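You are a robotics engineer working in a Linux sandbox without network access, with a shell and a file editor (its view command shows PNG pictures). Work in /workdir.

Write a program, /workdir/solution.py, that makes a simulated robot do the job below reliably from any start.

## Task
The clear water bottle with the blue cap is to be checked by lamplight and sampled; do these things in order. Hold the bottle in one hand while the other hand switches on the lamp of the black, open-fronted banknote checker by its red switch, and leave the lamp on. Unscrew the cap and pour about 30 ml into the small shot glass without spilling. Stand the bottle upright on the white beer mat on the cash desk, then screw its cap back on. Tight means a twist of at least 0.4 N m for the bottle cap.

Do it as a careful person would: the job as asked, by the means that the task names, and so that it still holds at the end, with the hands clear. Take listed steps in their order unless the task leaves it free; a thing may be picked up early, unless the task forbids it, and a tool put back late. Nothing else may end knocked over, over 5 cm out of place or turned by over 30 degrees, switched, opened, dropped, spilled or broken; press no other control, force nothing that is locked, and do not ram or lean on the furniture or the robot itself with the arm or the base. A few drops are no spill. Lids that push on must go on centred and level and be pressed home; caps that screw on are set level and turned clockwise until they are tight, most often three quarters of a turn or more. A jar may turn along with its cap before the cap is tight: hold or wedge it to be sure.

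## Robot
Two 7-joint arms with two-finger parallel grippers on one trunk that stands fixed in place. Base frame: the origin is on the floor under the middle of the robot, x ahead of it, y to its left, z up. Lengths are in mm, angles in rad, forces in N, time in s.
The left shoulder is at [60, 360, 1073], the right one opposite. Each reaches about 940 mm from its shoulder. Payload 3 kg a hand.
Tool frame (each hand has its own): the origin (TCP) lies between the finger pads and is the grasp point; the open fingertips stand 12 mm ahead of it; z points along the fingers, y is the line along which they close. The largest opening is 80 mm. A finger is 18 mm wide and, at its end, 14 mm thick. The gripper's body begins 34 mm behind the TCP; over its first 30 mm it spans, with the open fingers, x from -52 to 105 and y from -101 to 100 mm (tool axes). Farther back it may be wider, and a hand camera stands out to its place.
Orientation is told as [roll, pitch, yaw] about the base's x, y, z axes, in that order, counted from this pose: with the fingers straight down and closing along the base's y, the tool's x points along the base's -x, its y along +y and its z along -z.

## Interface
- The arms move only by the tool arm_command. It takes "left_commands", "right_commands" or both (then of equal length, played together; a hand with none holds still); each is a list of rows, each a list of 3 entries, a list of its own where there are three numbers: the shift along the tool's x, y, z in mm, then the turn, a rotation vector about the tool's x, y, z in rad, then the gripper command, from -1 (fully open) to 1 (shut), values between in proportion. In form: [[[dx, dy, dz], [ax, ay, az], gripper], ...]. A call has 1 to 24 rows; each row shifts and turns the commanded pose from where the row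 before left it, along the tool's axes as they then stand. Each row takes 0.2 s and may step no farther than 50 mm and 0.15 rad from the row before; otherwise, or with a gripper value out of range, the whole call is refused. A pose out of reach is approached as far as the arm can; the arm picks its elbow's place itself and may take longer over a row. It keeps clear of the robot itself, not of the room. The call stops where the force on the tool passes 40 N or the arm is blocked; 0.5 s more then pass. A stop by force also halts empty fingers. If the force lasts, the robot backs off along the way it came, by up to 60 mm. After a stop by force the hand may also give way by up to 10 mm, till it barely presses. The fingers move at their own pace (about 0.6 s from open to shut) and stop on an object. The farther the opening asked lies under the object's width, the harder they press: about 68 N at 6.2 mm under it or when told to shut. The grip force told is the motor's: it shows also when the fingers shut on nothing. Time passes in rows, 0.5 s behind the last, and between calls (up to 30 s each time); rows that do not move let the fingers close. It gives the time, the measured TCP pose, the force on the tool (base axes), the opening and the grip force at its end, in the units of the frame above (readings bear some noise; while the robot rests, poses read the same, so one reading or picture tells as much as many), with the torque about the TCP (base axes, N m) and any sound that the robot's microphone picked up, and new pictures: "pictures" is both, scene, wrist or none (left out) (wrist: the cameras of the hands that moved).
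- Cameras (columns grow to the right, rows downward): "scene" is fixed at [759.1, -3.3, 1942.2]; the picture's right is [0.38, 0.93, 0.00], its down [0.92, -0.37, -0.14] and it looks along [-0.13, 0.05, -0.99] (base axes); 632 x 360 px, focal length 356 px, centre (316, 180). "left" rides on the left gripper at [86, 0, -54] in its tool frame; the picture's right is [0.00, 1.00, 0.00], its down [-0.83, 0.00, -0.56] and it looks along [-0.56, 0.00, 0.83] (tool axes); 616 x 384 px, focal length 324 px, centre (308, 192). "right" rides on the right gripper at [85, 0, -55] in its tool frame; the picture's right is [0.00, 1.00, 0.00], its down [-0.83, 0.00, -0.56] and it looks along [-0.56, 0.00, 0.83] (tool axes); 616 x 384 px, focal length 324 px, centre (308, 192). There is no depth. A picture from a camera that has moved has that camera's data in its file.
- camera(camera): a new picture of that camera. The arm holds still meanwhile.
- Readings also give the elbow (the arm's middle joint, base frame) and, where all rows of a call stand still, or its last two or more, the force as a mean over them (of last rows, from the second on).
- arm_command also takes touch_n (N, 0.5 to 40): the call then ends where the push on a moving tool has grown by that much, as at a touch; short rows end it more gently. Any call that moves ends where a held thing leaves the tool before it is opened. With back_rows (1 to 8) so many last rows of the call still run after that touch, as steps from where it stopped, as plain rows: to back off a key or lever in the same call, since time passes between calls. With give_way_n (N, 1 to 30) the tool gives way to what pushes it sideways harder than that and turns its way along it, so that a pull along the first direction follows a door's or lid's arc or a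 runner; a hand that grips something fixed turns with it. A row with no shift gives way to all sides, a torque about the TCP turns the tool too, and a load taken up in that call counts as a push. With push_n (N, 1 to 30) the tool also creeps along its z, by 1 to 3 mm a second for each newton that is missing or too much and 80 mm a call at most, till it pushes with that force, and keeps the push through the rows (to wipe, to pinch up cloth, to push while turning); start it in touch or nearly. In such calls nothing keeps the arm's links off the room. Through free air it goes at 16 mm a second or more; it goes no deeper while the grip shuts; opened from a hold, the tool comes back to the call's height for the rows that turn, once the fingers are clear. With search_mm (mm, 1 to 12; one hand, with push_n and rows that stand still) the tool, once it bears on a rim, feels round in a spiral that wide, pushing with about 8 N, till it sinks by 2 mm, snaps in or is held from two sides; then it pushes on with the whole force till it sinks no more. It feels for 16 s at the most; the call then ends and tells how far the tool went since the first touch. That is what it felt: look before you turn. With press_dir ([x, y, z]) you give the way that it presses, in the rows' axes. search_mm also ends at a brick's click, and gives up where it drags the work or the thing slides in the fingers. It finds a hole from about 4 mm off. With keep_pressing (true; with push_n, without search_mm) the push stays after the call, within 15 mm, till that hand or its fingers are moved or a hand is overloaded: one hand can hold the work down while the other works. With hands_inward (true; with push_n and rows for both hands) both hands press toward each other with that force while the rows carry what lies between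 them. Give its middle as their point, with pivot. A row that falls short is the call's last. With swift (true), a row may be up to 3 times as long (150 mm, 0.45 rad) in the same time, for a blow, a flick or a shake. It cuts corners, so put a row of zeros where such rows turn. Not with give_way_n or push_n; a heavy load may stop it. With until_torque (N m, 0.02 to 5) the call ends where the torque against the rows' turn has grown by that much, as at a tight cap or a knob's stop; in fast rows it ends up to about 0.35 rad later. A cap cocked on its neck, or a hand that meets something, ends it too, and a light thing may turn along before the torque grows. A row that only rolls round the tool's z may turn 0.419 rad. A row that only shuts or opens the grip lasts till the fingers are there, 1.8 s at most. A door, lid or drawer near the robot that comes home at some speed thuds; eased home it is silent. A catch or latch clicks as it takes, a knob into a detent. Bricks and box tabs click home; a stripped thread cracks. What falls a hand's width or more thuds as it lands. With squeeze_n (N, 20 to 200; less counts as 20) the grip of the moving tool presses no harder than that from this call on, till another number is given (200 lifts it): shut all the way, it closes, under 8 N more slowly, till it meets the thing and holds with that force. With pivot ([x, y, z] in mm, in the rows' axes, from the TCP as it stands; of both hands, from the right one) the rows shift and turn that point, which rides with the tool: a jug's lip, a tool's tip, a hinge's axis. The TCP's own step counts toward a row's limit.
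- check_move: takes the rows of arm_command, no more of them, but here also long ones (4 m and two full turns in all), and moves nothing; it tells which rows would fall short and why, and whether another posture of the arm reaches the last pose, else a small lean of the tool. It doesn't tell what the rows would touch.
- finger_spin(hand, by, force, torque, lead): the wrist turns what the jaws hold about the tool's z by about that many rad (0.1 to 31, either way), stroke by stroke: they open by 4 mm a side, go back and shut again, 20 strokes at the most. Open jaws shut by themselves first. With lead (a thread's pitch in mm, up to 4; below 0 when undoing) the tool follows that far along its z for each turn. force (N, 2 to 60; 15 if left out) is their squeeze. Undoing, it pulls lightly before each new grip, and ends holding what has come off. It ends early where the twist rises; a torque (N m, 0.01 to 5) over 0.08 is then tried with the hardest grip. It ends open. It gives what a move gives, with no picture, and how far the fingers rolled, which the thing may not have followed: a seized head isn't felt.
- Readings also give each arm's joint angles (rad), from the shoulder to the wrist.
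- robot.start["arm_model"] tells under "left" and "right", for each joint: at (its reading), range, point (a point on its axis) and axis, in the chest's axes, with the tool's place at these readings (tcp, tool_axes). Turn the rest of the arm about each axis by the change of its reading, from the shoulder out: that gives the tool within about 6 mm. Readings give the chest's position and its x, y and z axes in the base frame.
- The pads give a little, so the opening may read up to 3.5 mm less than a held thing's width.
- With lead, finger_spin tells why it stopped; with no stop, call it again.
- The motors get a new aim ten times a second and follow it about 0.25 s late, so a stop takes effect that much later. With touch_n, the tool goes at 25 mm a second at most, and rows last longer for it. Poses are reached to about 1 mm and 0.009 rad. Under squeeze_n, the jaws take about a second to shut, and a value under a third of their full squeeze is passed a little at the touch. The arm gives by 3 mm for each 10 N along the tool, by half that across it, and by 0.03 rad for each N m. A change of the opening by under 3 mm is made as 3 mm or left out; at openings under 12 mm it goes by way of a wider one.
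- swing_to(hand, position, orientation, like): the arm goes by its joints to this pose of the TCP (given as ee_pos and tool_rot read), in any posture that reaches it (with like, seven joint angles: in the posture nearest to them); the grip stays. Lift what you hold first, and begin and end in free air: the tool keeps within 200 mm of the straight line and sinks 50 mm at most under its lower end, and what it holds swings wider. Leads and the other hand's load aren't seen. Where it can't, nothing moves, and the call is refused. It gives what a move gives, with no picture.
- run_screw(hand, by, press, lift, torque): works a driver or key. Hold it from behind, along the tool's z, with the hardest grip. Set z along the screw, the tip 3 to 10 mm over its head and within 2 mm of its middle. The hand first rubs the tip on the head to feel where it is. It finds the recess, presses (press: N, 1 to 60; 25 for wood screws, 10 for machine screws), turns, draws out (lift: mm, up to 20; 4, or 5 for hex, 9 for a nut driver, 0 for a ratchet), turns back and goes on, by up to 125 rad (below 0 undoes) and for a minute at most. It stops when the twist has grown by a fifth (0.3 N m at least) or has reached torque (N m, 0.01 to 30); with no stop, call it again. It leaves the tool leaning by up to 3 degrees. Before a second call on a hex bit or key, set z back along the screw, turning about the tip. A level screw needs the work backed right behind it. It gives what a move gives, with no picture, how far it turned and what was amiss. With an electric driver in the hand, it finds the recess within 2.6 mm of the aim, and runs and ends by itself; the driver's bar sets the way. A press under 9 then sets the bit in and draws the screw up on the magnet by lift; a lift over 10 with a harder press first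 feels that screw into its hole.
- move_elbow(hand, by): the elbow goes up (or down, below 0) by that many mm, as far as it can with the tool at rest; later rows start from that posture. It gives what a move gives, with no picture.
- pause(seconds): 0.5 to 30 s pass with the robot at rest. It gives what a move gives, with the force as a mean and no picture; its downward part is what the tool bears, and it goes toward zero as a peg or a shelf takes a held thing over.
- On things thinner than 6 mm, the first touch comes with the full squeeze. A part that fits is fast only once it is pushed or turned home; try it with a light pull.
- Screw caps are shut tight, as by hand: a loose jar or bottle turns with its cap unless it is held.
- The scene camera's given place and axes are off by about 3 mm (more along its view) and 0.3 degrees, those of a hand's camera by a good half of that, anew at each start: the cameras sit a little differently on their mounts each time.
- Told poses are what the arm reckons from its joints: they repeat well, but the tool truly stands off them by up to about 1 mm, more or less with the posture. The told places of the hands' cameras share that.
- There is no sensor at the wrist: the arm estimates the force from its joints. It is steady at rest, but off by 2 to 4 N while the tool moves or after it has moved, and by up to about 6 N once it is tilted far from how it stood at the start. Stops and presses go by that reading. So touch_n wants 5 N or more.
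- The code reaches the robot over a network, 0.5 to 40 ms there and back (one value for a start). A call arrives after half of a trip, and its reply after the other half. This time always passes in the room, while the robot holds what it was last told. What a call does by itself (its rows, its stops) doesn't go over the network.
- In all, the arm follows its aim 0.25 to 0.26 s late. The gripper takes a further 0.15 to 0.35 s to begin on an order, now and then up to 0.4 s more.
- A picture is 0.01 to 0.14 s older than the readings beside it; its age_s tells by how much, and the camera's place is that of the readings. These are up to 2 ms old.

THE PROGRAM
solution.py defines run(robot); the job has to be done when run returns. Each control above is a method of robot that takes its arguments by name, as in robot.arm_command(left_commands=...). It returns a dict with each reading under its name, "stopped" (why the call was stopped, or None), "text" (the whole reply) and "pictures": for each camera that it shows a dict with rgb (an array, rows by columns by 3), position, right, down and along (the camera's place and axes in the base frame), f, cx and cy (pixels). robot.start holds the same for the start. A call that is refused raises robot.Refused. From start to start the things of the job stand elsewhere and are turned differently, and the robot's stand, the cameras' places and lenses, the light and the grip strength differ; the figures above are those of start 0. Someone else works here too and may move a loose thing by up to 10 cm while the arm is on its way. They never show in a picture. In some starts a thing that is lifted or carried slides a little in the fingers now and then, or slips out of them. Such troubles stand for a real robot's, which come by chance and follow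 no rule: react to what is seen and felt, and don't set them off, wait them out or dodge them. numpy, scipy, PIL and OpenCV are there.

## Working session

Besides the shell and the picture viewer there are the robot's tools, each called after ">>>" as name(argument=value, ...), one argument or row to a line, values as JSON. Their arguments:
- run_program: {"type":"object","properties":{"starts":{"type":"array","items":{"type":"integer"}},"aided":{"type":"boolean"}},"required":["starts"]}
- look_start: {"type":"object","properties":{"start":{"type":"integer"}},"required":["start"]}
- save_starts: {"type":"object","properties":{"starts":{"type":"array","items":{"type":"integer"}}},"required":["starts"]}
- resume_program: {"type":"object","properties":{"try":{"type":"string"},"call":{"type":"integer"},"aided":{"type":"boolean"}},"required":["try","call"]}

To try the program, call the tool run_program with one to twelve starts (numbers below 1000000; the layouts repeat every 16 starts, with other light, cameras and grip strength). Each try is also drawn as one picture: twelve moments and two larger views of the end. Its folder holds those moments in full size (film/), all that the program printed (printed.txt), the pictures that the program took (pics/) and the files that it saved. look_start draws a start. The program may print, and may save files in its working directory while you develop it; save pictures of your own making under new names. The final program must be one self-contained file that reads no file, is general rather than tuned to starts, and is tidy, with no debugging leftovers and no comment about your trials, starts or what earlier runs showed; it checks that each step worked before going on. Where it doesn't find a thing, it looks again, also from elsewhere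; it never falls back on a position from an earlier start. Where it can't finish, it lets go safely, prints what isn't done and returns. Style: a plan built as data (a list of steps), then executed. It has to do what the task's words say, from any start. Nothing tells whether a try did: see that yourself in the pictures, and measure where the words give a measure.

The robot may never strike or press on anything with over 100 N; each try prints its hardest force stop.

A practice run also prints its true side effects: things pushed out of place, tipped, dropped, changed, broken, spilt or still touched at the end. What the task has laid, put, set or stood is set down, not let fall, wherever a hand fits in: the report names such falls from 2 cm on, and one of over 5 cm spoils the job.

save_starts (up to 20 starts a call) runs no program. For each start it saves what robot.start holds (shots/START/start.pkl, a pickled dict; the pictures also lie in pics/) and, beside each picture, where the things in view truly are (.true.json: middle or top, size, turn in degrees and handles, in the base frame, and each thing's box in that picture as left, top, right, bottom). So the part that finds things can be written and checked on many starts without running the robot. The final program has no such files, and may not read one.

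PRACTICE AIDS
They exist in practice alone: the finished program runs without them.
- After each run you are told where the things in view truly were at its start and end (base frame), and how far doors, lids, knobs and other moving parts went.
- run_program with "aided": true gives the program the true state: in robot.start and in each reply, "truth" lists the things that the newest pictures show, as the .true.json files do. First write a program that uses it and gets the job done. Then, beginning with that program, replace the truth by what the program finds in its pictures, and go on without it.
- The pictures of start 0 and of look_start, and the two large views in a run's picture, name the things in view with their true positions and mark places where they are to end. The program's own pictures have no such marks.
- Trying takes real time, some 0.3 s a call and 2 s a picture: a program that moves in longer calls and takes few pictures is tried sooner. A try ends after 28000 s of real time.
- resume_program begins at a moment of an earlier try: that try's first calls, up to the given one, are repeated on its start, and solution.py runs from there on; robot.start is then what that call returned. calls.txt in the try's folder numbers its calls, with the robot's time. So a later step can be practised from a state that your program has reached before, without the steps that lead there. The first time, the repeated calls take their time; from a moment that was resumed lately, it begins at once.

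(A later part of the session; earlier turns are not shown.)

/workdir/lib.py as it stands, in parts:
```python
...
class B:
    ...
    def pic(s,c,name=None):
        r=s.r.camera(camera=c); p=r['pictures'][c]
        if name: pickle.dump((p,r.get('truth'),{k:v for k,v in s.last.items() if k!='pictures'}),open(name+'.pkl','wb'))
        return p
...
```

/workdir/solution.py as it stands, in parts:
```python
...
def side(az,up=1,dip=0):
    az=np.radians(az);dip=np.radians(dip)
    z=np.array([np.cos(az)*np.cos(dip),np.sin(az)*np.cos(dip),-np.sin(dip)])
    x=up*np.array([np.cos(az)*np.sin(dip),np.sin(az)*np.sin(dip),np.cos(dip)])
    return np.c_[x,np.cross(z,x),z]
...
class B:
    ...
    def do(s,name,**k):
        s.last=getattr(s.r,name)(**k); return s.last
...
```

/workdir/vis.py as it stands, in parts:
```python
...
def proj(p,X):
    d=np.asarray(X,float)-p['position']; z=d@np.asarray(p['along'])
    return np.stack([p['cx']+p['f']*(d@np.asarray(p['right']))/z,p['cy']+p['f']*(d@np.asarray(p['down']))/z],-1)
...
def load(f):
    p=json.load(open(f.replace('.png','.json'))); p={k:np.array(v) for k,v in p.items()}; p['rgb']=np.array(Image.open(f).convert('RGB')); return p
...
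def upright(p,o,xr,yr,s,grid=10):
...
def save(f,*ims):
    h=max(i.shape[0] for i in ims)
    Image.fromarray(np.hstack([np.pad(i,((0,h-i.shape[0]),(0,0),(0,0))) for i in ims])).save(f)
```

View /workdir/v/m4.png

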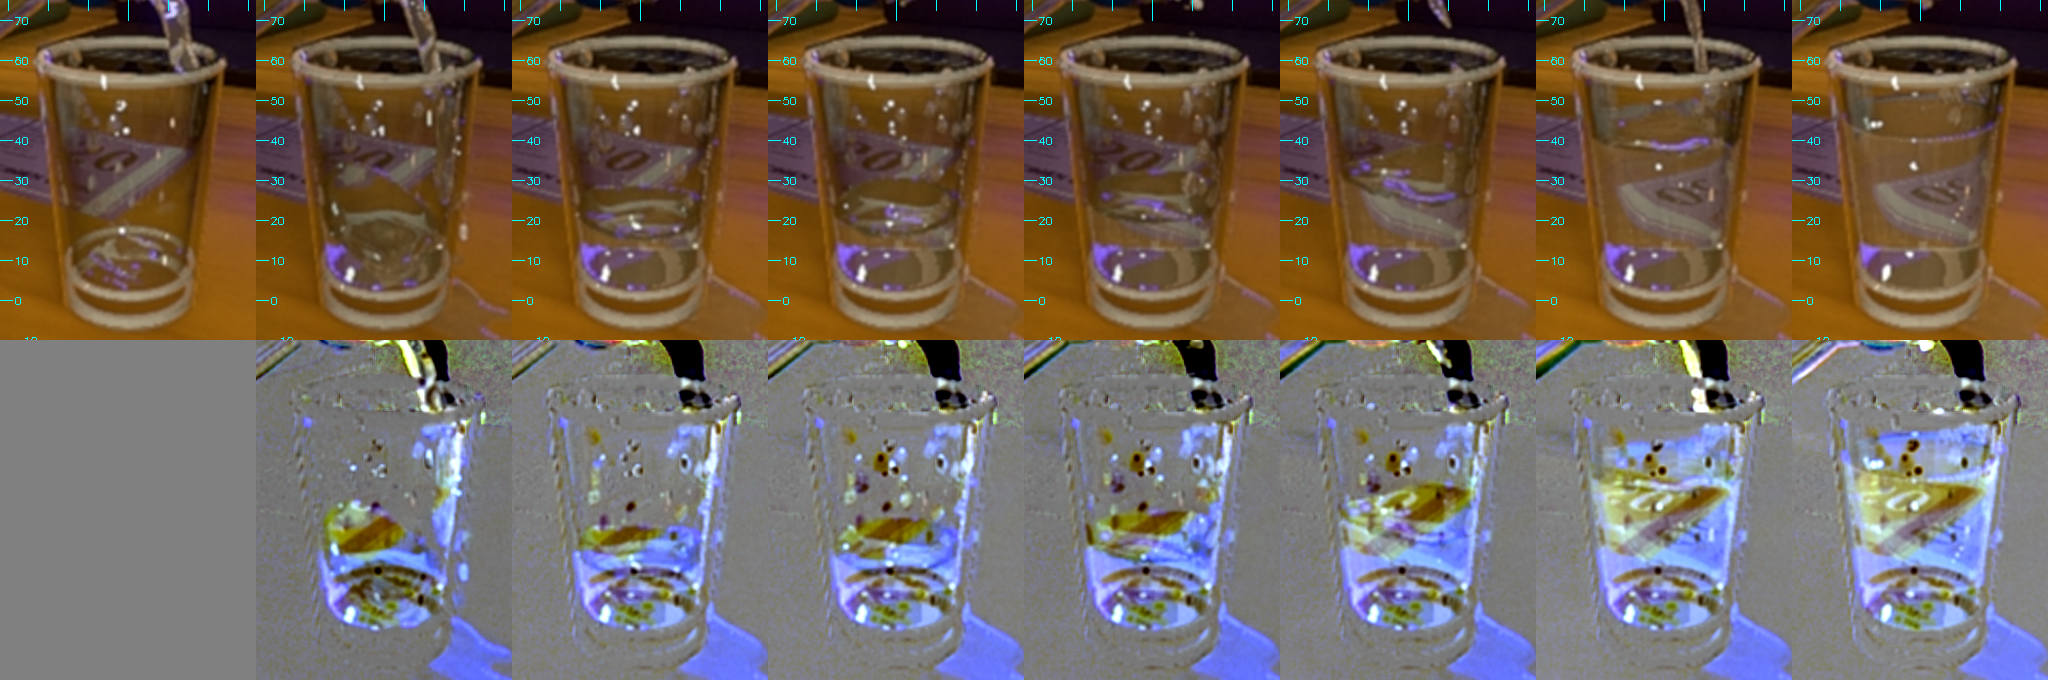

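```bash
cd /workdir && cat > p0_head.py <<'E'
"""Check a water bottle by lamplight, pour a 30 ml sample, and stand it on the mat with its cap tight.

The left hand holds the bottle throughout. The right hand works the lamp's switch and the cap, and its
camera watches the shot glass fill. Lengths are in mm, angles in degrees, places in the base frame.
"""
from collections import namedtuple

import cv2
import numpy as np
from scipy.optimize import least_squares
from scipy.spatial.transform import Rotation

UP = np.array([0.0, 0.0, 1.0])
DESK = 900.0
DESK_AREA = ((535, 900), (-400, 500))

# The bottle: radii, and heights over its base.
BOTTLE_R, CAP_R, CAP_LENGTH = 34.0, 16.5, 18.0
BAND_H, GRASP_H, RING_H, CAP_H, MOUTH_H = 111.0, 118.0, 221.0, 232.0, 238.0

# The shot glass, outside and inside; the mat; the lamp's lever.
GLASS_H, RIM_R = 60.0, 22.3
FLOOR_H, FLOOR_R, BRIM_R = 8.0, 15.0, 21.5
MAT_R, MAT_TOP = 48.0, DESK + 2
LEVER_Z = DESK + 121

SAMPLE_ML = 30.0
TIGHT_NM = 0.8


class Trouble(Exception):
    """A step did not go as planned."""


# ---------------------------------------------------------------- geometry

def unit(v):
    return np.asarray(v, float) / np.linalg.norm(v)


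def heading(azimuth):
    return np.array([np.cos(np.radians(azimuth)), np.sin(np.radians(azimuth)), 0.0])


def azimuth_of(v):
    return float(np.degrees(np.arctan2(v[1], v[0])))


def at_height(p, z):
    return np.array([p[0], p[1], z], float)


def gap(a, b):
    """The distance between two places, seen from above."""
    return float(np.hypot(a[0] - b[0], a[1] - b[1]))


def turn(axis, degrees):
    return Rotation.from_rotvec(unit(axis) * np.radians(degrees)).as_matrix()


def turn_between(a, b):
    """The rotation vector, in the axes of a, that leads from axes a to axes b."""
    return Rotation.from_matrix(a.T @ b).as_rotvec()


def circle(radius, count=48, axis=UP):
    """Points of a circle about the origin."""
    a = unit(np.cross(axis, np.eye(3)[np.argmin(np.abs(axis))]))
    angles = np.arange(count)[:, None] * 2 * np.pi / count
    return radius * (np.cos(angles) * a + np.sin(angles) * np.cross(axis, a))


def cylinder(radius, length, axis=UP):
    rim = circle(radius, 72, axis)
    return np.vstack([rim - axis * length / 2, rim + axis * length / 2])


def meeting_point(rays):
    """The point nearest to some rays, each given by two of its points."""
    across = [np.eye(3) - np.outer(unit(b - a), unit(b - a)) for a, b in rays]
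    return np.linalg.solve(sum(across), sum(m @ a for m, (a, _) in zip(across, rays)))


def inner_radius(height):
    return FLOOR_R + (BRIM_R - FLOOR_R) * (height - FLOOR_H) / (GLASS_H - FLOOR_H)


def millilitres(height):
    """What the shot glass holds when the water stands this high over the desk."""
    r = inner_radius(height)
    return np.pi / 3 * (height - FLOOR_H) * (FLOOR_R ** 2 + FLOOR_R * r + r ** 2) / 1000
E
cat > p1_vision.py <<'E'


# ---------------------------------------------------------------- seeing

class View:
    """A picture with its camera, and the colour measures that pick out the things of the job."""

    def __init__(self, picture):
        self.position = np.asarray(picture["position"], float)
        self.axes = np.array([picture["right"], picture["down"], picture["along"]], float)
        self.f = float(picture["f"])
        self.centre = np.array([picture["cx"], picture["cy"]], float) - 0.5
        self.rgb = cv2.GaussianBlur(np.asarray(picture["rgb"], np.float32), (0, 0), 0.6)
        self.log = np.log(self.rgb + 8)
        r, g, b = cv2.split(self.log)
        self.pale = np.minimum(np.minimum(r, g), b)
        self.blue = (g - r > 0.0) & (b - r > 0.3) & (b - g > 0.08)
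        self.red = (r - g > 1.0) & (r - b > 1.0) & (r > 3.9)
        self.violet = (b - g > 0.5) & (b - r > 0.2) & (b > 4.8)

    def project(self, points):
        q = (np.asarray(points, float) - self.position) @ self.axes.T
        return self.centre + self.f * q[..., :2] / np.maximum(q[..., 2:], 1e-3)

    def ray(self, pixel):
        return unit(np.append((np.asarray(pixel) - self.centre) / self.f, 1) @ self.axes)

    def on_level(self, pixel, z):
        """Where a pixel's ray meets the height z."""
        ray = self.ray(pixel)
        return self.position + ray * (z - self.position[2]) / min(ray[2], -1e-3)

    def pixel_size(self, place):
        return np.linalg.norm(place - self.position) / self.f

    def sample(self, image, points):
        """The image's values at a table of points; NaN outside the picture."""
        uv = self.project(points).astype(np.float32)
        return cv2.remap(image, uv[..., 0], uv[..., 1], cv2.INTER_LINEAR, borderValue=(np.nan,) * 4)


def patches(mask):
    """The pixels (column, row) of each patch of a mask that the picture's edge does not cut."""
    closed = cv2.morphologyEx(mask.astype(np.uint8), cv2.MORPH_CLOSE, np.ones((3, 3)))
    count, labels, stats, _ = cv2.connectedComponentsWithStats(closed)
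    return [np.argwhere(labels == k)[:, ::-1].astype(float)
            for k, (x, y, w, h, area) in enumerate(stats)
            if k and area >= 12 and x and y and x + w < mask.shape[1] and y + h < mask.shape[0]]


def outline_area(pixels):
    return cv2.contourArea(cv2.convexHull(np.asarray(pixels, np.float32)))


def on_desk(p):
    return all(low <= c <= high for c, (low, high) in zip(p, DESK_AREA))


def fit_blue(view, radius, length, guess, reach, axis=UP, near_half=False):
    """The middle of the blue cylinder within reach of a guess, from its outline; None if there is none.

    Of a band round the clear bottle only the near half shows in its true colour.
    """
    shape = cylinder(radius, length, axis)
    normals = circle(1, 36)[:, :2]
    best, best_misfit = None, 0.05 * radius
    for pixels in patches(view.blue):
        ray = view.ray(pixels.mean(axis=0))
        start = view.position + ray * (ray @ (guess - view.position))
        outline = view.project(start + shape)
        if (np.linalg.norm(start - guess) > reach + radius
                or not 0.2 < outline_area(pixels) / max(outline_area(outline), 1) < 3):
            continue
        used = normals
        if near_half:
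            edge = shape[np.argmax(outline @ normals.T, axis=0)]
            toward = -ray + axis * (ray @ axis)
            used = normals[edge @ unit(toward) > 0.1 * radius]
        extent = (pixels @ used.T).max(axis=0) + 0.7
        fit = least_squares(lambda p: (view.project(p + shape) @ used.T).max(axis=0) - extent,
                            start, loss="cauchy", f_scale=1.0, diff_step=1e-4)
        misfit = np.percentile(np.abs(fit.fun), 75) * view.pixel_size(fit.x)
        if misfit < best_misfit and np.linalg.norm(fit.x - guess) < reach:
            best, best_misfit = fit.x, misfit
    return best


def fit_cap(view, guess, reach, axis=UP):
    """The middle of the cap on the bottle, where it forms one blue body with the ring below it."""
    found = fit_blue(view, CAP_R, CAP_LENGTH + 4, guess - 2 * axis, reach, axis)
    return None if found is None else found + 2 * axis


def fit_ring(view, guess, reach, axis=UP):
    """The middle of the blue ring that stays on the open neck."""
    return fit_blue(view, CAP_R, 3, guess, reach, axis, near_half=True)


def fit_band(view, guess, reach):
    """The middle of the blue band at the top of the label."""
    return fit_blue(view, BOTTLE_R, 10, guess, reach, near_half=True)


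def find_capped_bottle(view):
    """Where the bottle stands, by the solid blue patch of its cap."""
    z = DESK + CAP_H - 2
    found = []
    for pixels in patches(view.blue):
        place = view.on_level(pixels.mean(axis=0), z)
        size = len(pixels) / max(outline_area(view.project(place + cylinder(CAP_R, CAP_LENGTH + 4))), 1)
        if on_desk(place) and 0.5 < size < 1.3 and len(pixels) > 0.85 * outline_area(pixels):
            found.append((abs(size - 0.9), at_height(place, DESK)))
    return min(found, key=lambda f: f[0])[1] if found else None


def find_lever(view):
    """The middle of the lamp's lever: the solid red patch of its size that lies on black."""
    found = []
    for pixels in patches(view.red):
        place = view.on_level(pixels.mean(axis=0), LEVER_Z)
        area = len(pixels) * view.pixel_size(place) ** 2
        if 800 < place[0] < 1100 and abs(place[1]) < 350 and 300 < area < 2000:
            x0, y0 = np.maximum(pixels.min(axis=0) - 4, 0).astype(int)
            x1, y1 = (pixels.max(axis=0) + 5).astype(int)
            darkness = np.percentile(view.rgb[y0:y1, x0:x1].max(axis=2), 20)
            if darkness < 60 and len(pixels) > 0.8 * outline_area(pixels):
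                found.append((darkness, place))
    return min(found, key=lambda f: f[0])[1] if found else None


def lamp_glows(view, lever):
    """Whether violet light shows along the checker's head, to the left of its lever."""
    y, z = np.meshgrid(np.arange(10, 140, 2), np.arange(-45, 25, 1))
    head = lever + np.stack([np.full(y.shape, 15), y, z], axis=-1)
    return np.nansum(view.sample(view.violet.astype(np.float32), head)) > 60


def best_circle(view, score, z, near, reach):
    """The centre at height z where a circle's score is highest, and that score."""
    (x0, x1), (y0, y1) = DESK_AREA if near is None else [(c - reach, c + reach) for c in near[:2]]
    for step in (2.0, 0.5):
        grid = np.stack(np.meshgrid(np.arange(x0, x1, step), np.arange(y0, y1, step), [z]), -1).reshape(-1, 3)
        scores = np.concatenate([score(view, part) for part in np.array_split(grid, len(grid) // 20000 + 1)])
        best = grid[np.argmax(scores)]
        (x0, x1), (y0, y1) = [(c - 3, c + 3) for c in best[:2]]
    return best, scores.max()


def mat_score(view, centres):
    """The share of a circle of the mat's size that is white inside and darker outside."""
    d = max(1.5, view.pixel_size(centres.mean(axis=0)))
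    inner, outer = (view.sample(view.pale, centres[:, None] + circle(MAT_R + k * d, 32)) for k in (-1, 1))
    return (np.nan_to_num(np.tanh((inner - outer) / 0.8)) * (inner > 4.3)).mean(axis=1)


def rim_score(view, centres):
    """The share of a circle of the glass rim's size that shows as a thin pale line."""
    d = max(2.5, 1.6 * view.pixel_size(centres.mean(axis=0)))
    inner, line, outer = (view.sample(view.pale, centres[:, None] + circle(RIM_R + k * d, 32)) for k in (-1, 0, 1))
    return np.nan_to_num(np.tanh((line - np.maximum(inner, outer)) / 0.3)).clip(-0.3, 1).mean(axis=1)


def find_mat(view, near=None, reach=130, least=0.6):
    place, score = best_circle(view, mat_score, MAT_TOP, near, reach)
    return place if score > least else None


def find_glass(view, near=None, reach=130, least=0.6):
    place, score = best_circle(view, rim_score, DESK + GLASS_H, near, reach)
    return at_height(place, DESK) if score > least else None


def water_in_glass(view, empty, glass):
    """The millilitres in the glass: water changes the look of the far wall as high up as it stands."""
    heights = np.arange(FLOOR_H, GLASS_H - 6, 0.25)
    away = azimuth_of(glass - view.position)
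    arc = np.array([heading(away + a) for a in np.linspace(-50, 50, 31)])
    wall = glass + heights[:, None, None] * UP + inner_radius(heights)[:, None, None] * arc
    change = np.abs(view.sample(view.log, wall) - empty.sample(empty.log, wall)).max(axis=2)
    wet = (change > 0.13).mean(axis=1)
    return millilitres(heights[np.argmax(np.append(0, np.cumsum(wet - 0.55)[:-1]))])
E
cat > p2_arm.py <<'E'


# ---------------------------------------------------------------- moving

FINGERS_DOWN = np.diag([-1.0, 1.0, -1.0])
CAMERA_PLACE, CAMERA_LEAN = np.array([86.0, 0.0, -54.0]), 34.2
ROW_S, MAX_ROWS = 0.2, 24


def tool_axes(azimuth, dip=90.0, camera_up=False):
    """The tool's axes with the fingers pointing at an azimuth and dipped below the level."""
    c, s = np.cos(np.radians(dip)), np.sin(np.radians(dip))
    z = c * heading(azimuth) - s * UP
    x = (s * heading(azimuth) + c * UP) * (1 if camera_up else -1)
    return np.column_stack([x, np.cross(z, x), z])


def viewing_pose(target, azimuth, dip, distance):
    """The tool's pose in which its camera looks at a target."""
    axes = tool_axes(azimuth, dip + CAMERA_LEAN)
    return target - distance * tool_axes(azimuth, dip)[:, 2] - axes @ CAMERA_PLACE, axes


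def roll_pitch_yaw(axes):
    m = axes @ FINGERS_DOWN
    level = np.hypot(m[0, 0], m[1, 0])
    if level < 1e-6:
        return [0.0, float(np.arctan2(-m[2, 0], level)), float(np.arctan2(-m[0, 1], m[1, 1]))]
    return [float(a) for a in np.arctan2([m[2, 1], -m[2, 0], m[1, 0]], [m[2, 2], level, m[0, 0]])]


class Link:
    """The robot, with its latest readings."""

    def __init__(self, robot):
        self.robot, self.readings = robot, robot.start

    def call(self, control, **arguments):
        try:
            self.readings = getattr(self.robot, control)(**arguments)
        except self.robot.Refused as refusal:
            raise Trouble(f"{control} was refused: {refusal}") from None
        return self.readings["stopped"]

    def look(self, camera):
        return View(self.robot.camera(camera=camera)["pictures"][camera])

    def wait(self, seconds):
        self.call("pause", seconds=seconds)


class Arm:
    """One arm. It keeps the commanded pose (place, axes) and turns paths in the base frame into rows."""

    def __init__(self, link, side):
        self.link, self.side, self.jaws = link, side, -1.0
        self.place, self.axes = self.pose()

    def read(self, name):
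        return np.array(self.link.readings[f"{self.side}_{name}"], float)

    def pose(self):
        return self.read("ee_pos"), Rotation.from_euler("xyz", self.read("tool_rot")).as_matrix() @ FINGERS_DOWN

    def look(self):
        return self.link.look(self.side)

    def call(self, control, **arguments):
        """A control that leaves the tool at a pose of its own making."""
        stopped = self.link.call(control, **arguments)
        self.place, self.axes = self.pose()
        return stopped

    def follow(self, poses, **options):
        """One row to each pose. With options that feel for something, the reason for a stop is returned."""
        rows = []
        for place, axes in poses:
            rows.append([(self.axes.T @ (place - self.place)).tolist(),
                         turn_between(self.axes, axes).tolist(), self.jaws])
            self.place, self.axes = np.array(place, float), axes
        aim, aim_axes = self.place, self.axes
        stopped = self.call("arm_command", **{f"{self.side}_commands": rows}, **options)
        if options.keys() & {"touch_n", "push_n", "until_torque"}:
            return stopped
        if stopped:
            raise Trouble(f"the {self.side} hand was stopped: {stopped}")
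        if np.linalg.norm(self.place - aim) > 8 or np.linalg.norm(turn_between(self.axes, aim_axes)) > 0.06:
            raise Trouble(f"the {self.side} hand fell short of its aim")
        self.place, self.axes = aim, aim_axes
        return None

    def glide(self, path, seconds, **options):
        """Follow path(0..1), starting and ending gently."""
        s = np.linspace(0, 1, int(np.clip(np.ceil(seconds / ROW_S), 2, MAX_ROWS)) + 1)[1:]
        return self.follow([path(k) for k in s * s * (3 - 2 * s)], **options)

    def move(self, place, axes=None, speed=140.0, spin=25.0, **options):
        """Go straight to a pose, at a mean speed in mm and degrees a second."""
        origin, start = self.place, self.axes
        shift = np.asarray(place, float) - origin
        twist = np.zeros(3) if axes is None else turn_between(start, axes)
        seconds = max(np.linalg.norm(shift) / speed, np.degrees(np.linalg.norm(twist)) / spin)
        legs = int(seconds / (ROW_S * MAX_ROWS)) + 1
        for leg in range(legs):
            def path(k):
                part = (leg + k) / legs
                return origin + part * shift, start @ Rotation.from_rotvec(part * twist).as_matrix()
            stopped = self.glide(path, seconds / legs, **options)
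            if stopped:
                return stopped
        return None

    def rise(self, z, **options):
        if self.place[2] < z - 1:
            self.move(at_height(self.place, z), **options)

    def roll(self, degrees, advance=0.0, step=18.0, **options):
        """Turn about the fingers' axis, clockwise as the hand sees it, going forward along that axis."""
        count = int(np.ceil(abs(degrees) / step))
        parts = np.arange(1, count + 1) / max(count, 1)
        poses = [(self.place + k * advance * self.axes[:, 2], self.axes @ turn(UP, k * degrees)) for k in parts]
        return self.follow(poses, **options) if poses else None

    def roll_to(self, wrist, **options):
        """Roll until the last joint reads this many degrees."""
        return self.roll(wrist - np.degrees(self.read("joint angles")[6]), **options)

    def swing(self, place, axes, like):
        stopped = self.call("swing_to", hand=self.side, position=np.asarray(place, float).tolist(),
                            orientation=roll_pitch_yaw(axes), like=list(like))
        if stopped:
            raise Trouble(f"the {self.side} arm was stopped in its swing: {stopped}")

    def open(self, width=80.0):
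        self.jaws = 1 - width / 40
        self.follow([(self.place, self.axes)])

    def shut(self, force):
        self.jaws = 1.0
        self.follow([(self.place, self.axes)], squeeze_n=force)

    def holds(self, width):
        return self.jaws > 0 and abs(self.read("width") - width) < 4.5
E
cat > p3_job.py <<'E'


# ---------------------------------------------------------------- the job

LEFT_SHOULDER = np.array([60.0, 360.0, 1073.0])
RIGHT_HOME = np.array([480.0, -200.0, 1280.0])
LOOKOUTS = ((RIGHT_HOME, 15), ((480, -20, 1300), 30), ((560, -260, 1260), 45), ((440, -60, 1330), -10))

# Postures for swing_to: a level left hand, a right hand pointing down, and a right hand at the switch
# with its wrist held high over the glass.
SIDEWAYS = (-0.3, 0.55, 0.5, 2.0, 1.8, 1.0, 0.6)
DOWNWARD = (0.1, -0.1, 0.2, 1.7, 0.0, 1.6, 0.2)
REACHING = (0.4, 1.0, -0.3, 1.0, 0.8, 0.45, -0.5)

# The last joint's readings between which the right hand turns the cap.
WOUND, UNWOUND = 100.0, -190.0

GRIP_POINT = np.array([0.0, 0.0, 3.0])
CARRY_AZIMUTH, POUR_AZIMUTH = -85.0, -105.0
LOW, HIGH = DESK + 24, DESK + GLASS_H + 18
DRY_TILT, LAST_TILT = 66.0, 100.0


class Job:
    """What is known of the desk, and the steps that work on it."""

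    def __init__(self, robot):
        self.link = Link(robot)
        self.left, self.right = Arm(self.link, "left"), Arm(self.link, "right")
        self.first_views = [View(robot.start["pictures"][c]) for c in ("right", "left", "scene")]
        self.bottle = self.glass = self.mat = self.lever = None
        self.neck = None        # the middle of the neck's ring, in the left tool's frame
        self.tilt = 0.0
        self.capped = True
        self.empty_glass = None
        self.poured = 0.0

    # ---- looking

    def seek(self, what, find, views=()):
        """Where a thing is: in the given views, as the cameras stand, or from one lookout after another."""
        def fresh_views():
            yield from views
            yield from (self.link.look(camera) for camera in ("right", "left", "scene"))
            for place, azimuth in LOOKOUTS:
                self.right.rise(RIGHT_HOME[2] - 80)
                self.right.swing(place, tool_axes(azimuth), DOWNWARD)
                yield from (self.link.look(camera) for camera in ("right", "scene"))

        for view in fresh_views():
            place = find(view)
            if place is not None:
                return place
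        raise Trouble(f"the {what} is not to be seen")

    def survey(self):
        self.bottle = self.seek("bottle", find_capped_bottle, self.first_views)
        self.glass = self.seek("shot glass", find_glass, self.first_views)
        self.mat = self.seek("beer mat", find_mat, self.first_views)
        self.lever = self.seek("lamp's switch", find_lever, self.first_views)

    # ---- the bottle in the left hand

    def on_bottle(self, height):
        """The point of the held bottle's axis at a height over its base, and that axis."""
        place, axes = self.left.pose()
        axis = axes @ unit(self.neck - GRIP_POINT)
        return place + axes @ self.neck + (height - RING_H) * axis, axis

    def note_neck(self, ring):
        place, axes = self.left.pose()
        self.neck = axes.T @ (ring - place)

    def hand_pose(self, point, height, azimuth=CARRY_AZIMUTH, tilt=0.0):
        """The left tool's pose that puts the bottle's axis, at a height over its base, on a point."""
        axis = unit(self.neck - GRIP_POINT)
        lean = turn([0, 1, 0], np.degrees(np.arctan2(axis[2], axis[0])))
        axes = turn(np.cross(UP, heading(POUR_AZIMUTH)), tilt) @ tool_axes(azimuth, 0, camera_up=True) @ lean
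        return point - axes @ (self.neck + (height - RING_H) * axis), axes

    def grasp_pose(self, back, z=DESK + GRASP_H):
        """The left tool's pose some way before the standing bottle, coming from the desk's free side."""
        azimuth = azimuth_of(self.bottle - LEFT_SHOULDER) - np.interp(self.bottle[0], [650, 730], [40, 30])
        axes = tool_axes(max(azimuth, CARRY_AZIMUTH), 0, camera_up=True)
        return at_height(self.bottle, z) - back * axes[:, 2], axes

    def hold_bottle(self):
        """Pick the bottle up, unless it is in the hand."""
        if self.left.holds(2 * BOTTLE_R):
            return
        self.left.open()
        if self.left.place[2] < DESK + 380:
            self.left.move(self.left.place - 90 * self.left.axes[:, 2])
            self.left.rise(DESK + 420)
        if self.neck is not None:
            self.bottle = self.seek("bottle", find_capped_bottle)
        self.neck = GRIP_POINT + [RING_H - GRASP_H, 0, 0]
        self.left.swing(*self.grasp_pose(120, DESK + 430), SIDEWAYS)
        for _ in range(3):
            self.left.move(*self.grasp_pose(120, DESK + 290))
            before, self.bottle = self.bottle, find_capped_bottle(self.left.look())
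            if self.bottle is None or gap(before, self.bottle) < 15:
                break
        if self.bottle is None:
            raise Trouble("the bottle is not where it was")
        for back in (110, 58):
            self.left.move(*self.grasp_pose(back))
            band = fit_band(self.left.look(), self.bottle + BAND_H * UP, 15)
            if band is None:
                raise Trouble("the bottle is not in front of the hand")
            self.bottle = at_height(band, DESK)
        self.left.move(*self.grasp_pose(GRIP_POINT[2]), speed=60)
        self.left.shut(60)
        if not self.left.holds(2 * BOTTLE_R):
            raise Trouble("the fingers did not shut on the bottle")
        self.left.move(self.left.place + (LOW - DESK) * UP, speed=30)

    def carry(self, place, azimuth=CARRY_AZIMUTH):
        """Carry the upright bottle to above a place: low, by the desk's clear front, and over the glass."""
        base = self.on_bottle(0)[0]
        way = [base, at_height(place, LOW)]
        if base[0] > 700 and gap(base, place) > 60:
            way.insert(1, at_height((700, base[1]), LOW))
        passed = np.vstack([np.linspace(a, b, 40) for a, b in zip(way, way[1:])])
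        z = HIGH if min(gap(p, self.glass) for p in passed) < BOTTLE_R + RIM_R + 25 else LOW
        held_at = azimuth_of(self.left.axes[:, 2])
        speed = 110 if self.capped else 70
        for k, stop in enumerate(way):
            if k or abs(z - base[2]) > 5:
                last = k == len(way) - 1
                self.left.move(*self.hand_pose(at_height(stop, z), 0, azimuth if last else held_at), speed=speed)
        self.bottle = at_height(place, DESK)

    # ---- the lamp

    def light_lamp(self):
        axes = tool_axes(20, 40)

        def finger_at(ahead, z):
            """The tool's place with its fingers' upper front edge so far past the lever's middle."""
            return at_height(self.lever + [ahead, 0, 0], z) - 15 * heading(20)

        before_lamp = finger_at(-100, LEVER_Z + 110)
        self.right.swing(before_lamp, axes, REACHING)
        self.right.shut(40)
        self.carry(self.lever + [-210, 150, 0], -70)
        for extra in (0, 3, 6, 9):
            view = self.right.look()
            if lamp_glows(view, self.lever):
                break
            lever = find_lever(view)
            if lever is None:
                self.lever = self.seek("lamp's switch", find_lever)
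                raise Trouble("the switch is not where it was")
            self.lever = lever
            self.right.move(finger_at(-45, LEVER_Z - 24), axes)
            self.right.move(finger_at(-5 + extra / 2, LEVER_Z - 24), speed=40)
            self.right.move(finger_at(-5 + extra / 2, LEVER_Z - 17), speed=20)
            self.right.move(finger_at(-8 + extra / 2, LEVER_Z + 1 + extra), speed=15, touch_n=12)
            self.right.move(finger_at(-45, LEVER_Z - 3), speed=50)
            self.right.move(before_lamp, axes)
        else:
            raise Trouble("the lamp does not light")
        self.right.move(RIGHT_HOME, tool_axes(20))

    # ---- the cap

    def sight_from_above(self, fit, guess, wrists):
        """The point that the right camera sees from two sides, so that its mount's error cancels."""
        rays = []
        for wrist in wrists:
            self.right.roll_to(wrist)
            view = self.right.look()
            found = fit(view, guess, 40)
            if found is None:
                raise Trouble("the top of the bottle is not to be seen")
            rays.append((view.position, found))
        return meeting_point(rays)

    def unscrew(self):
        spots = [np.array([600.0, y, DESK]) for y in sorted(range(-120, 121, 10), key=abs)]
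        self.right.swing(RIGHT_HOME, tool_axes(30), DOWNWARD)
        self.carry(next(spot for spot in spots if gap(spot, self.glass) > 110))
        self.right.open(56)
        cap, axis = self.on_bottle(CAP_H)
        self.right.move(cap + 65 * UP)
        cap = self.sight_from_above(fit_cap, cap, (WOUND - 180, WOUND))
        self.note_neck(cap + (RING_H - CAP_H) * axis)
        self.right.move(cap + 30 * UP, tool_axes(azimuth_of(-self.right.axes[:, 0])))
        self.right.move(cap + 6 * UP, speed=30)
        self.right.shut(60)
        if not self.right.holds(2 * CAP_R):
            raise Trouble("the fingers did not shut on the cap")
        self.right.roll(-180, advance=-1.5, step=12)
        for _ in range(2):
            self.right.call("finger_spin", hand="right", by=-12, force=30, lead=-3)
            if self.right.holds(2 * CAP_R):
                break
        self.right.shut(50)
        if self.right.move(self.right.place + 16 * UP, speed=20, touch_n=10) or not self.right.holds(2 * CAP_R):
            raise Trouble("the cap has not come off")
        self.capped = False
        self.right.move(cap + 55 * UP, speed=50)
        if fit_ring(self.right.look(), self.on_bottle(RING_H)[0], 20) is None:
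            raise Trouble("the open neck is not to be seen")

    # ---- the sample

    def pouring_pose(self, tilt):
        """The mouth nears the glass as the bottle tilts, and stays as low as the bottle's heel allows."""
        t = np.radians(tilt)
        z = max(DESK + GLASS_H + 24, DESK + 16 + MOUTH_H * np.cos(t) + BOTTLE_R * np.sin(t))
        short = 110 * np.clip(1 - tilt / DRY_TILT, 0, 1)
        return self.hand_pose(at_height(self.glass, z) - short * heading(POUR_AZIMUTH), MOUTH_H, tilt=tilt)

    def tilt_to(self, tilt, seconds):
        start, self.tilt = self.tilt, tilt
        self.left.glide(lambda k: self.pouring_pose(start + k * (tilt - start)), seconds)

    def watch_glass(self):
        """Find the glass from close above, then set the right camera where it sees the water's level."""
        azimuth = np.interp(self.glass[0], [600, 650], [45, 27])
        self.right.move(*viewing_pose(self.glass + 40 * UP, azimuth, 40, 230))
        self.glass = self.seek("shot glass", lambda view: find_glass(view, self.glass))
        azimuth = np.interp(self.glass[0], [600, 650], [45, 27])
        place, axes = viewing_pose(self.glass + 52 * UP, azimuth, 4, 165)
        self.right.move(place + 90 * UP, axes)
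        self.right.move(place, axes)

    def pour(self):
        self.right.roll_to(10)
        self.right.move(at_height(RIGHT_HOME, self.right.place[2]))
        self.right.swing(RIGHT_HOME, tool_axes(30), DOWNWARD)
        self.watch_glass()
        self.carry(self.glass - 110 * heading(POUR_AZIMUTH))
        self.left.move(*self.pouring_pose(0), speed=40)
        self.tilt_to(35, 3)
        self.tilt_to(DRY_TILT, 4)
        self.empty_glass = self.right.look()
        ring, axis = self.on_bottle(RING_H)
        fit_ring(self.empty_glass, ring, 30, axis)
        find_glass(self.empty_glass, self.glass, 20)
        history = [(self.link.readings["clock"], 0.0)]
        while self.tilt < LAST_TILT:
            self.poured = water_in_glass(self.right.look(), self.empty_glass, self.glass)
            history.append((self.link.readings["clock"], self.poured))
            (then, earlier), (now, _) = history[max(0, len(history) - 3)], history[-1]
            flow = (self.poured - earlier) / max(now - then, 0.5)
            if self.poured + 1.0 * flow > SAMPLE_ML - 1:
                break
            if flow < 2.5:
                self.tilt_to(self.tilt + (1.0 if self.poured < 0.5 else 0.4), 0.6)
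            else:
                self.link.wait(0.5)
        self.tilt_to(self.tilt - 8, 1.0)
        self.link.wait(1.5)
        self.poured = water_in_glass(self.right.look(), self.empty_glass, self.glass)
        print(f"poured {self.poured:.1f} ml")
        self.tilt_to(45, 3)
        self.tilt_to(0, 3)

    # ---- the mat

    def stand_on_mat(self):
        self.right.rise(DESK + 300)
        self.right.move(*viewing_pose(self.mat, 40, 55, 400))
        self.mat = self.seek("beer mat", lambda view: find_mat(view, self.mat, least=0.35))
        self.right.move(RIGHT_HOME, tool_axes(30))
        self.carry(self.mat)
        self.left.move(*self.hand_pose(self.mat + 12 * UP, 0), speed=40)
        if not self.left.move(self.left.place - 20 * UP, speed=6, touch_n=5):
            raise Trouble("the bottle does not reach the mat")
        self.left.open()
        self.left.shut(60)
        if not self.left.holds(2 * BOTTLE_R):
            raise Trouble("the bottle does not stand between the fingers")

    def screw_on(self):
        ring = self.mat + RING_H * UP
        self.right.move(ring + 55 * UP)
        ring = self.sight_from_above(fit_ring, ring, (UNWOUND + 180, UNWOUND))
        place, axes = self.right.pose()
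        cap = fit_blue(self.right.look(), CAP_R, CAP_LENGTH, place + 6 * axes[:, 2], 15, axes[:, 2])
        self.right.move(at_height(ring, MAT_TOP + MOUTH_H + 19), tool_axes(azimuth_of(-axes[:, 0])), speed=30)
        self.right.follow([(self.right.place, self.right.axes)] * 5, push_n=6, search_mm=4)
        self.right.roll_to(WOUND, step=12, push_n=5, until_torque=0.3)
        for _ in range(2):
            if self.right.call("finger_spin", hand="right", by=8, force=30, lead=3, torque=TIGHT_NM):
                break
        self.right.open(56)
        self.right.move(ring + 55 * UP, speed=50)
        self.capped = True
        self.sight_from_above(fit_cap, self.mat + CAP_H * UP, (WOUND - 180, WOUND))

    def clear_hands(self):
        self.right.move(RIGHT_HOME)
        self.left.open()
        self.left.move(self.left.place - 110 * self.left.axes[:, 2], speed=80)
        self.left.rise(DESK + 330)

    # ---- when something goes wrong

    def steady(self):
        """Bring the bottle upright."""
        if self.tilt and self.left.holds(2 * BOTTLE_R):
            self.tilt_to(0, 4.8)

    def let_go(self):
        pass


# ---------------------------------------------------------------- the plan

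Step = namedtuple("Step", "name do needs")

PLAN = [
    Step("find the bottle, the glass, the mat and the switch", Job.survey, ()),
    Step("hold the bottle and switch on the lamp", Job.light_lamp, (Job.hold_bottle,)),
    Step("unscrew the cap", Job.unscrew, (Job.hold_bottle,)),
    Step("pour the sample", Job.pour, (Job.hold_bottle,)),
    Step("stand the bottle on the mat", Job.stand_on_mat, (Job.hold_bottle,)),
    Step("screw the cap on", Job.screw_on, ()),
    Step("clear the hands", Job.clear_hands, ()),
]
ATTEMPTS = 3


def carry_out(job, step):
    """Try a step until it has worked, and tell whether it has."""
    for _ in range(ATTEMPTS):
        try:
            job.steady()
            for need in step.needs:
                need(job)
            step.do(job)
            return True
        except Trouble as trouble:
            print(f"{step.name}: {trouble}")
    return False


def run(robot):
    job = Job(robot)
    for index, step in enumerate(PLAN):
        if not carry_out(job, step):
            job.let_go()
            print("Not done: " + "; ".join(rest.name for rest in PLAN[index:]))
            return
    print("Done.")
E
cat > dev.py <<'E'


# ======================= DEV ONLY =======================
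import pickle, sys, time
np.set_printoptions(precision=1, suppress=True, linewidth=200)
_LOG = open("log.txt", "w"); _T = {}; _N = [0]; _JOB = [None]
def _p(*a): print(*a, file=_LOG, flush=True)
def _who():
    f = sys._getframe(2); names = []
    while f:
        if isinstance(f.f_locals.get("self"), Job): names.append(f"{f.f_code.co_name}:{f.f_lineno}")
        f = f.f_back
    return "/".join(names[::-1])
def _truth(r):
    for t in r.get("truth") or []:
        old = _T.get(t["name"]); _T[t["name"]] = t
        if t["name"] in ("shot glass", "beer mat", "note checker power switch") and old and np.abs(np.array(old["centre"]) - t["centre"]).max() > 1.5:
            _p("   !! MOVED", t["name"], old["centre"], "->", t["centre"], t.get("now", ""))
    j = _JOB[0]; names = [t["name"] for t in r.get("truth") or []]
    for n, arm in (("water bottle", j.left), ("bottle cap", j.right)):
        if n in names:
            p, R = arm.pose(); t = _T[n]; rel = R.T @ (np.array(t["centre"]) - p)
            _p("   true", n, t["centre"], "tilt", t["tilt"], "yaw", t["yaw"], ("in hand %s" % rel) if np.linalg.norm(rel) < 70 else "")
_call0 = Link.call
def _call(self, control, **a):
    who = _who(); _N[0] += 1
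    try: s = _call0(self, control, **a)
    except Trouble as e: _p(_N[0], who, control, "REFUSED", e); raise
    r = self.readings; h = a.get("hand") or ("left" if "left_commands" in a else "right")
    extra = [l for l in r["text"].split("\n") if not l.startswith(("clock", "left_", "right_", "chest")) and "joints allow" not in l and l.strip()]
    _p(_N[0], "t%.1f" % r["clock"], who, control[:5], h[0], np.array(r[h + "_ee_pos"]), "F", np.array(r[h + "_ft_force"]), "Tz", r[h + "_ft_torque"][2], "w", r["left_width"], r["right_width"],
       "q", np.array(r[h + "_joint angles"]), extra or "")
    return s
Link.call = _call
def _look(self, camera):
    who = _who(); _N[0] += 1
    r = self.robot.camera(camera=camera); _p(_N[0], who, "look", camera); _truth(r)
    j = _JOB[0]
    pickle.dump(dict(pic=r["pictures"][camera], truth=dict(_T), who=who, readings={k: v for k, v in self.readings.items() if k not in ("pictures", "arm_model")},
                     state={k: v for k, v in vars(j).items() if isinstance(v, (np.ndarray, float, bool))}), open("%03d_%s.pkl" % (_N[0], camera), "wb"))
    return View(r["pictures"][camera])
Link.look = _look
def _spy(name, ref):
    f0 = globals()[name]
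    def f(*a, **k):
        v = f0(*a, **k); t = ref() if ref and _T else None
        _p("   ", name, np.round(v, 1) if v is not None else None, ("err %s" % (v - t)) if t is not None and v is not None else "")
        return v
    globals()[name] = f
def _c(n, dz=0): return lambda: (np.array(_T[n]["centre"]) + [0, 0, dz]) if n in _T else None
for _n, _r in dict(find_capped_bottle=_c("water bottle", -119), fit_cap=_c("bottle cap"), fit_ring=_c("water bottle", RING_H - 119), fit_band=_c("water bottle", BAND_H - 119), fit_blue=None,
                   find_lever=_c("note checker power switch"), find_mat=_c("beer mat", 1), find_glass=_c("shot glass", -30), water_in_glass=None, lamp_glows=None, meeting_point=None).items():
    if _n != "fit_blue": _spy(_n, _r)
_init0 = Job.__init__
def _init(self, robot):
    _init0(self, robot); _JOB[0] = self; _truth(robot.start)
Job.__init__ = _init
E
cat > build.sh <<'E'
#!/bin/bash
# build.sh [extra files]: final = no args
cat p0_head.py p1_vision.py p2_arm.py p3_job.py "$@" > solution.py && python3 -m py_compile solution.py && wc -l solution.py
E
chmod +x build.sh; echo 'ATTEMPTS = 1' > x1.py; ./build.sh dev.py x1.py
cat > tv3.py <<'E'
import pickle,json,time,sys
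from vis import load
exec(open('p0_head.py').read()+open('p1_vision.py').read()+open('p2_arm.py').read())
np.set_printoptions(precision=1,suppress=True,linewidth=160)
def P(f):
    p,t,r=pickle.load(open('runs/'+f+'.pkl','rb')); return View(p),{x['name']:np.array(x['centre']) for x in t or []},r
for f in ['003_start0/c1','003_start0/c2','002_start2/l1','002_start2/l2']:
    v,T,r=P(f); c=T['bottle cap']; print(f,c,fit_cap(v,c+5,40),fit_band(v,T['water bottle']-[0,0,8],30),find_capped_bottle(v))
for f in ['004_start0/u1','004_start0/u2']:
    v,T,r=P(f); c=T['water bottle']+[0,0,102]; print(f,c,fit_ring(v,c+5,30),T['bottle cap'],fit_blue(v,CAP_R,CAP_LENGTH,T['bottle cap'],15),lamp_glows(v,np.array([959,-100,1021.])))
v=View(load('runs/003_start0/pics/003_left.png')); print(fit_band(v,np.array([649,156,1011.]),15))
v,T,r=P('002_start2/r1'); print(find_lever(v),T['note checker power switch'],lamp_glows(v,T['note checker power switch']))
v,T,r=P('003_start0/c1'); print(lamp_glows(v,np.array([959,-100,1021.])))
e,T,r=P('007_start0/g0'); gl=np.array([698,-93,900.]); print(best_circle(e,rim_score,960,gl,20))
for n in ['t0','p0','p1','p2','p3','p4','end2']:
    v,T,r=P('007_start0/'+n); R=Rotation.from_euler('xyz',r['left_tool_rot']).as_matrix()@FINGERS_DOWN; ring=r['left_ee_pos']+R@[103,0,3]
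    print(n,water_in_glass(v,e,gl),ring,fit_ring(v,ring,30,R[:,0]))
E
python3 tv3.py
```

```text
823 solution.py
003_start0/c1 [ 621.   28. 1174.] [ 625.7   29.8 1168.2] None None
003_start0/c2 [ 621.   28. 1175.] [ 625.    29.3 1170. ] None None
002_start2/l1 [ 787.  295. 1132.] None [ 794.4  292.5 1012. ] None
002_start2/l2 [ 787.  295. 1132.] None [ 787.5  294.7 1013.2] None
004_start0/u1 [ 620.   28. 1163.] [ 618.6   24.8 1154.6] [ 620.   29. 1209.] [ 618.    23.5 1203.1] False
004_start0/u2 [ 621.   27. 1163.] [ 618.7   23.5 1150.9] [ 620.   29. 1233.] [ 617.9   23.7 1227.1] False
None
[ 967.  -100.6 1021. ] [ 959. -100. 1021.] False
True
(array([701. , -92.5, 960. ]), np.float32(0.29760852))
t0 12.658155587811914 [701.1 -80.  986. ] [710.6 -74.7 987.5]
p0 11.316215388742465 [701.1 -80.  986. ] [710.5 -74.5 987.5]
p1 13.340349824771598 [701.4 -79.9 986. ] [712.2 -73.8 987.8]
p2 15.669004246552104 [701.2 -80.4 986.3] [709.9 -75.6 987.9]
p3 23.172839425883808 [701.8 -80.4 986.1] [708.9 -76.5 988.4]
p4 36.26432029824427 [701.4 -80.  986.7] [709.2 -76.1 988.4]
end2 39.060959789148676 [701.6 -80.5 985.6] [710.8 -74.7 987.1]
```

```bash
cd /workdir && cat > dv.py <<'E'
import pickle,json,time,sys,glob
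from vis import load,upright,save
from PIL import Image
exec(open('p0_head.py').read()+open('p1_vision.py').read()+open('p2_arm.py').read())
np.set_printoptions(precision=1,suppress=True,linewidth=180)
def overlay(pic,centre,half,pts=(),mask='blue',size=460):
    v=View(pic); c=v.project(centre); h=half/v.pixel_size(centre); s=size/(2*h)
    M=np.array([[s,0,-s*(c[0]-h)],[0,s,-s*(c[1]-h)]])
    im=cv2.warpAffine(np.asarray(pic['rgb']),M,(size,size),flags=cv2.INTER_CUBIC)
    if mask:
        m=cv2.warpAffine(getattr(v,mask).astype(np.uint8),M,(size,size),flags=cv2.INTER_NEAREST)
        cs,_=cv2.findContours(m,cv2.RETR_LIST,cv2.CHAIN_APPROX_NONE); cv2.drawContours(im,cs,-1,(0,255,0),1)
    if len(pts):
        for u in v.project(pts): cv2.circle(im,tuple(np.round(M@[u[0],u[1],1]).astype(int).tolist()),1,(255,0,255),-1)
    return im
def grid(ims,cols,f):
    h=max(i.shape[0] for i in ims); w=max(i.shape[1] for i in ims)
    ims=[np.pad(i,((0,h-i.shape[0]),(0,w-i.shape[1]),(0,0))) for i in ims]
    ims+=[ims[0]*0]*(-len(ims)%cols)
    Image.fromarray(np.vstack([np.hstack(ims[i:i+cols]) for i in range(0,len(ims),cols)])).save(f)
def label(im,t):
    im=im.copy(); cv2.putText(im,t,(4,14),0,.45,(0,0,0),3); cv2.putText(im,t,(4,14),0,.45,(255,255,255),1); return im
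E
cat > tv5.py <<'E'
from dv import *
def P(f):
    p,t,r=pickle.load(open('runs/'+f+'.pkl','rb')); return p,{x['name']:np.array(x['centre']) for x in t or []},r
ims=[]
p,T,r=P('003_start0/c2'); c=T['bottle cap']; ims.append(overlay(p,c,28,c+cylinder(16.5,18)))
p,T,r=P('002_start2/l2'); c=T['bottle cap']; ims.append(overlay(p,c,28,c+cylinder(16.5,18)))
p,T,r=P('004_start0/u1'); c=T['bottle cap']; ims.append(overlay(p,c,28,c+cylinder(16.5,18)))
c=T['water bottle']+[0,0,102]; ims.append(overlay(p,c,28,c+cylinder(16.5,3)))
p=load('runs/003_start0/pics/003_left.png'); c=np.array([649,156,1011.]); ims.append(overlay(p,c,50,c+cylinder(34,10)))
p,T,r=P('002_start2/l2'); c=T['water bottle']-[0,0,8]; ims.append(overlay(p,c,50,c+cylinder(34,10)))
p,T,r=P('007_start0/end2'); R=Rotation.from_euler('xyz',r['left_tool_rot']).as_matrix()@FINGERS_DOWN; c=r['left_ee_pos']+R@[103,0,3]; ims.append(overlay(p,c,35,c+cylinder(16.5,3,R[:,0])))
p,T,r=P('002_start2/r1'); c=T['note checker power switch']; ims.append(overlay(p,c,30,np.array([c,[951,-100,1017],[973,-100,1027]]),'red'))
grid(ims,4,'v/m5.png')
E
python3 tv5.py
```

```text
(no output)
```

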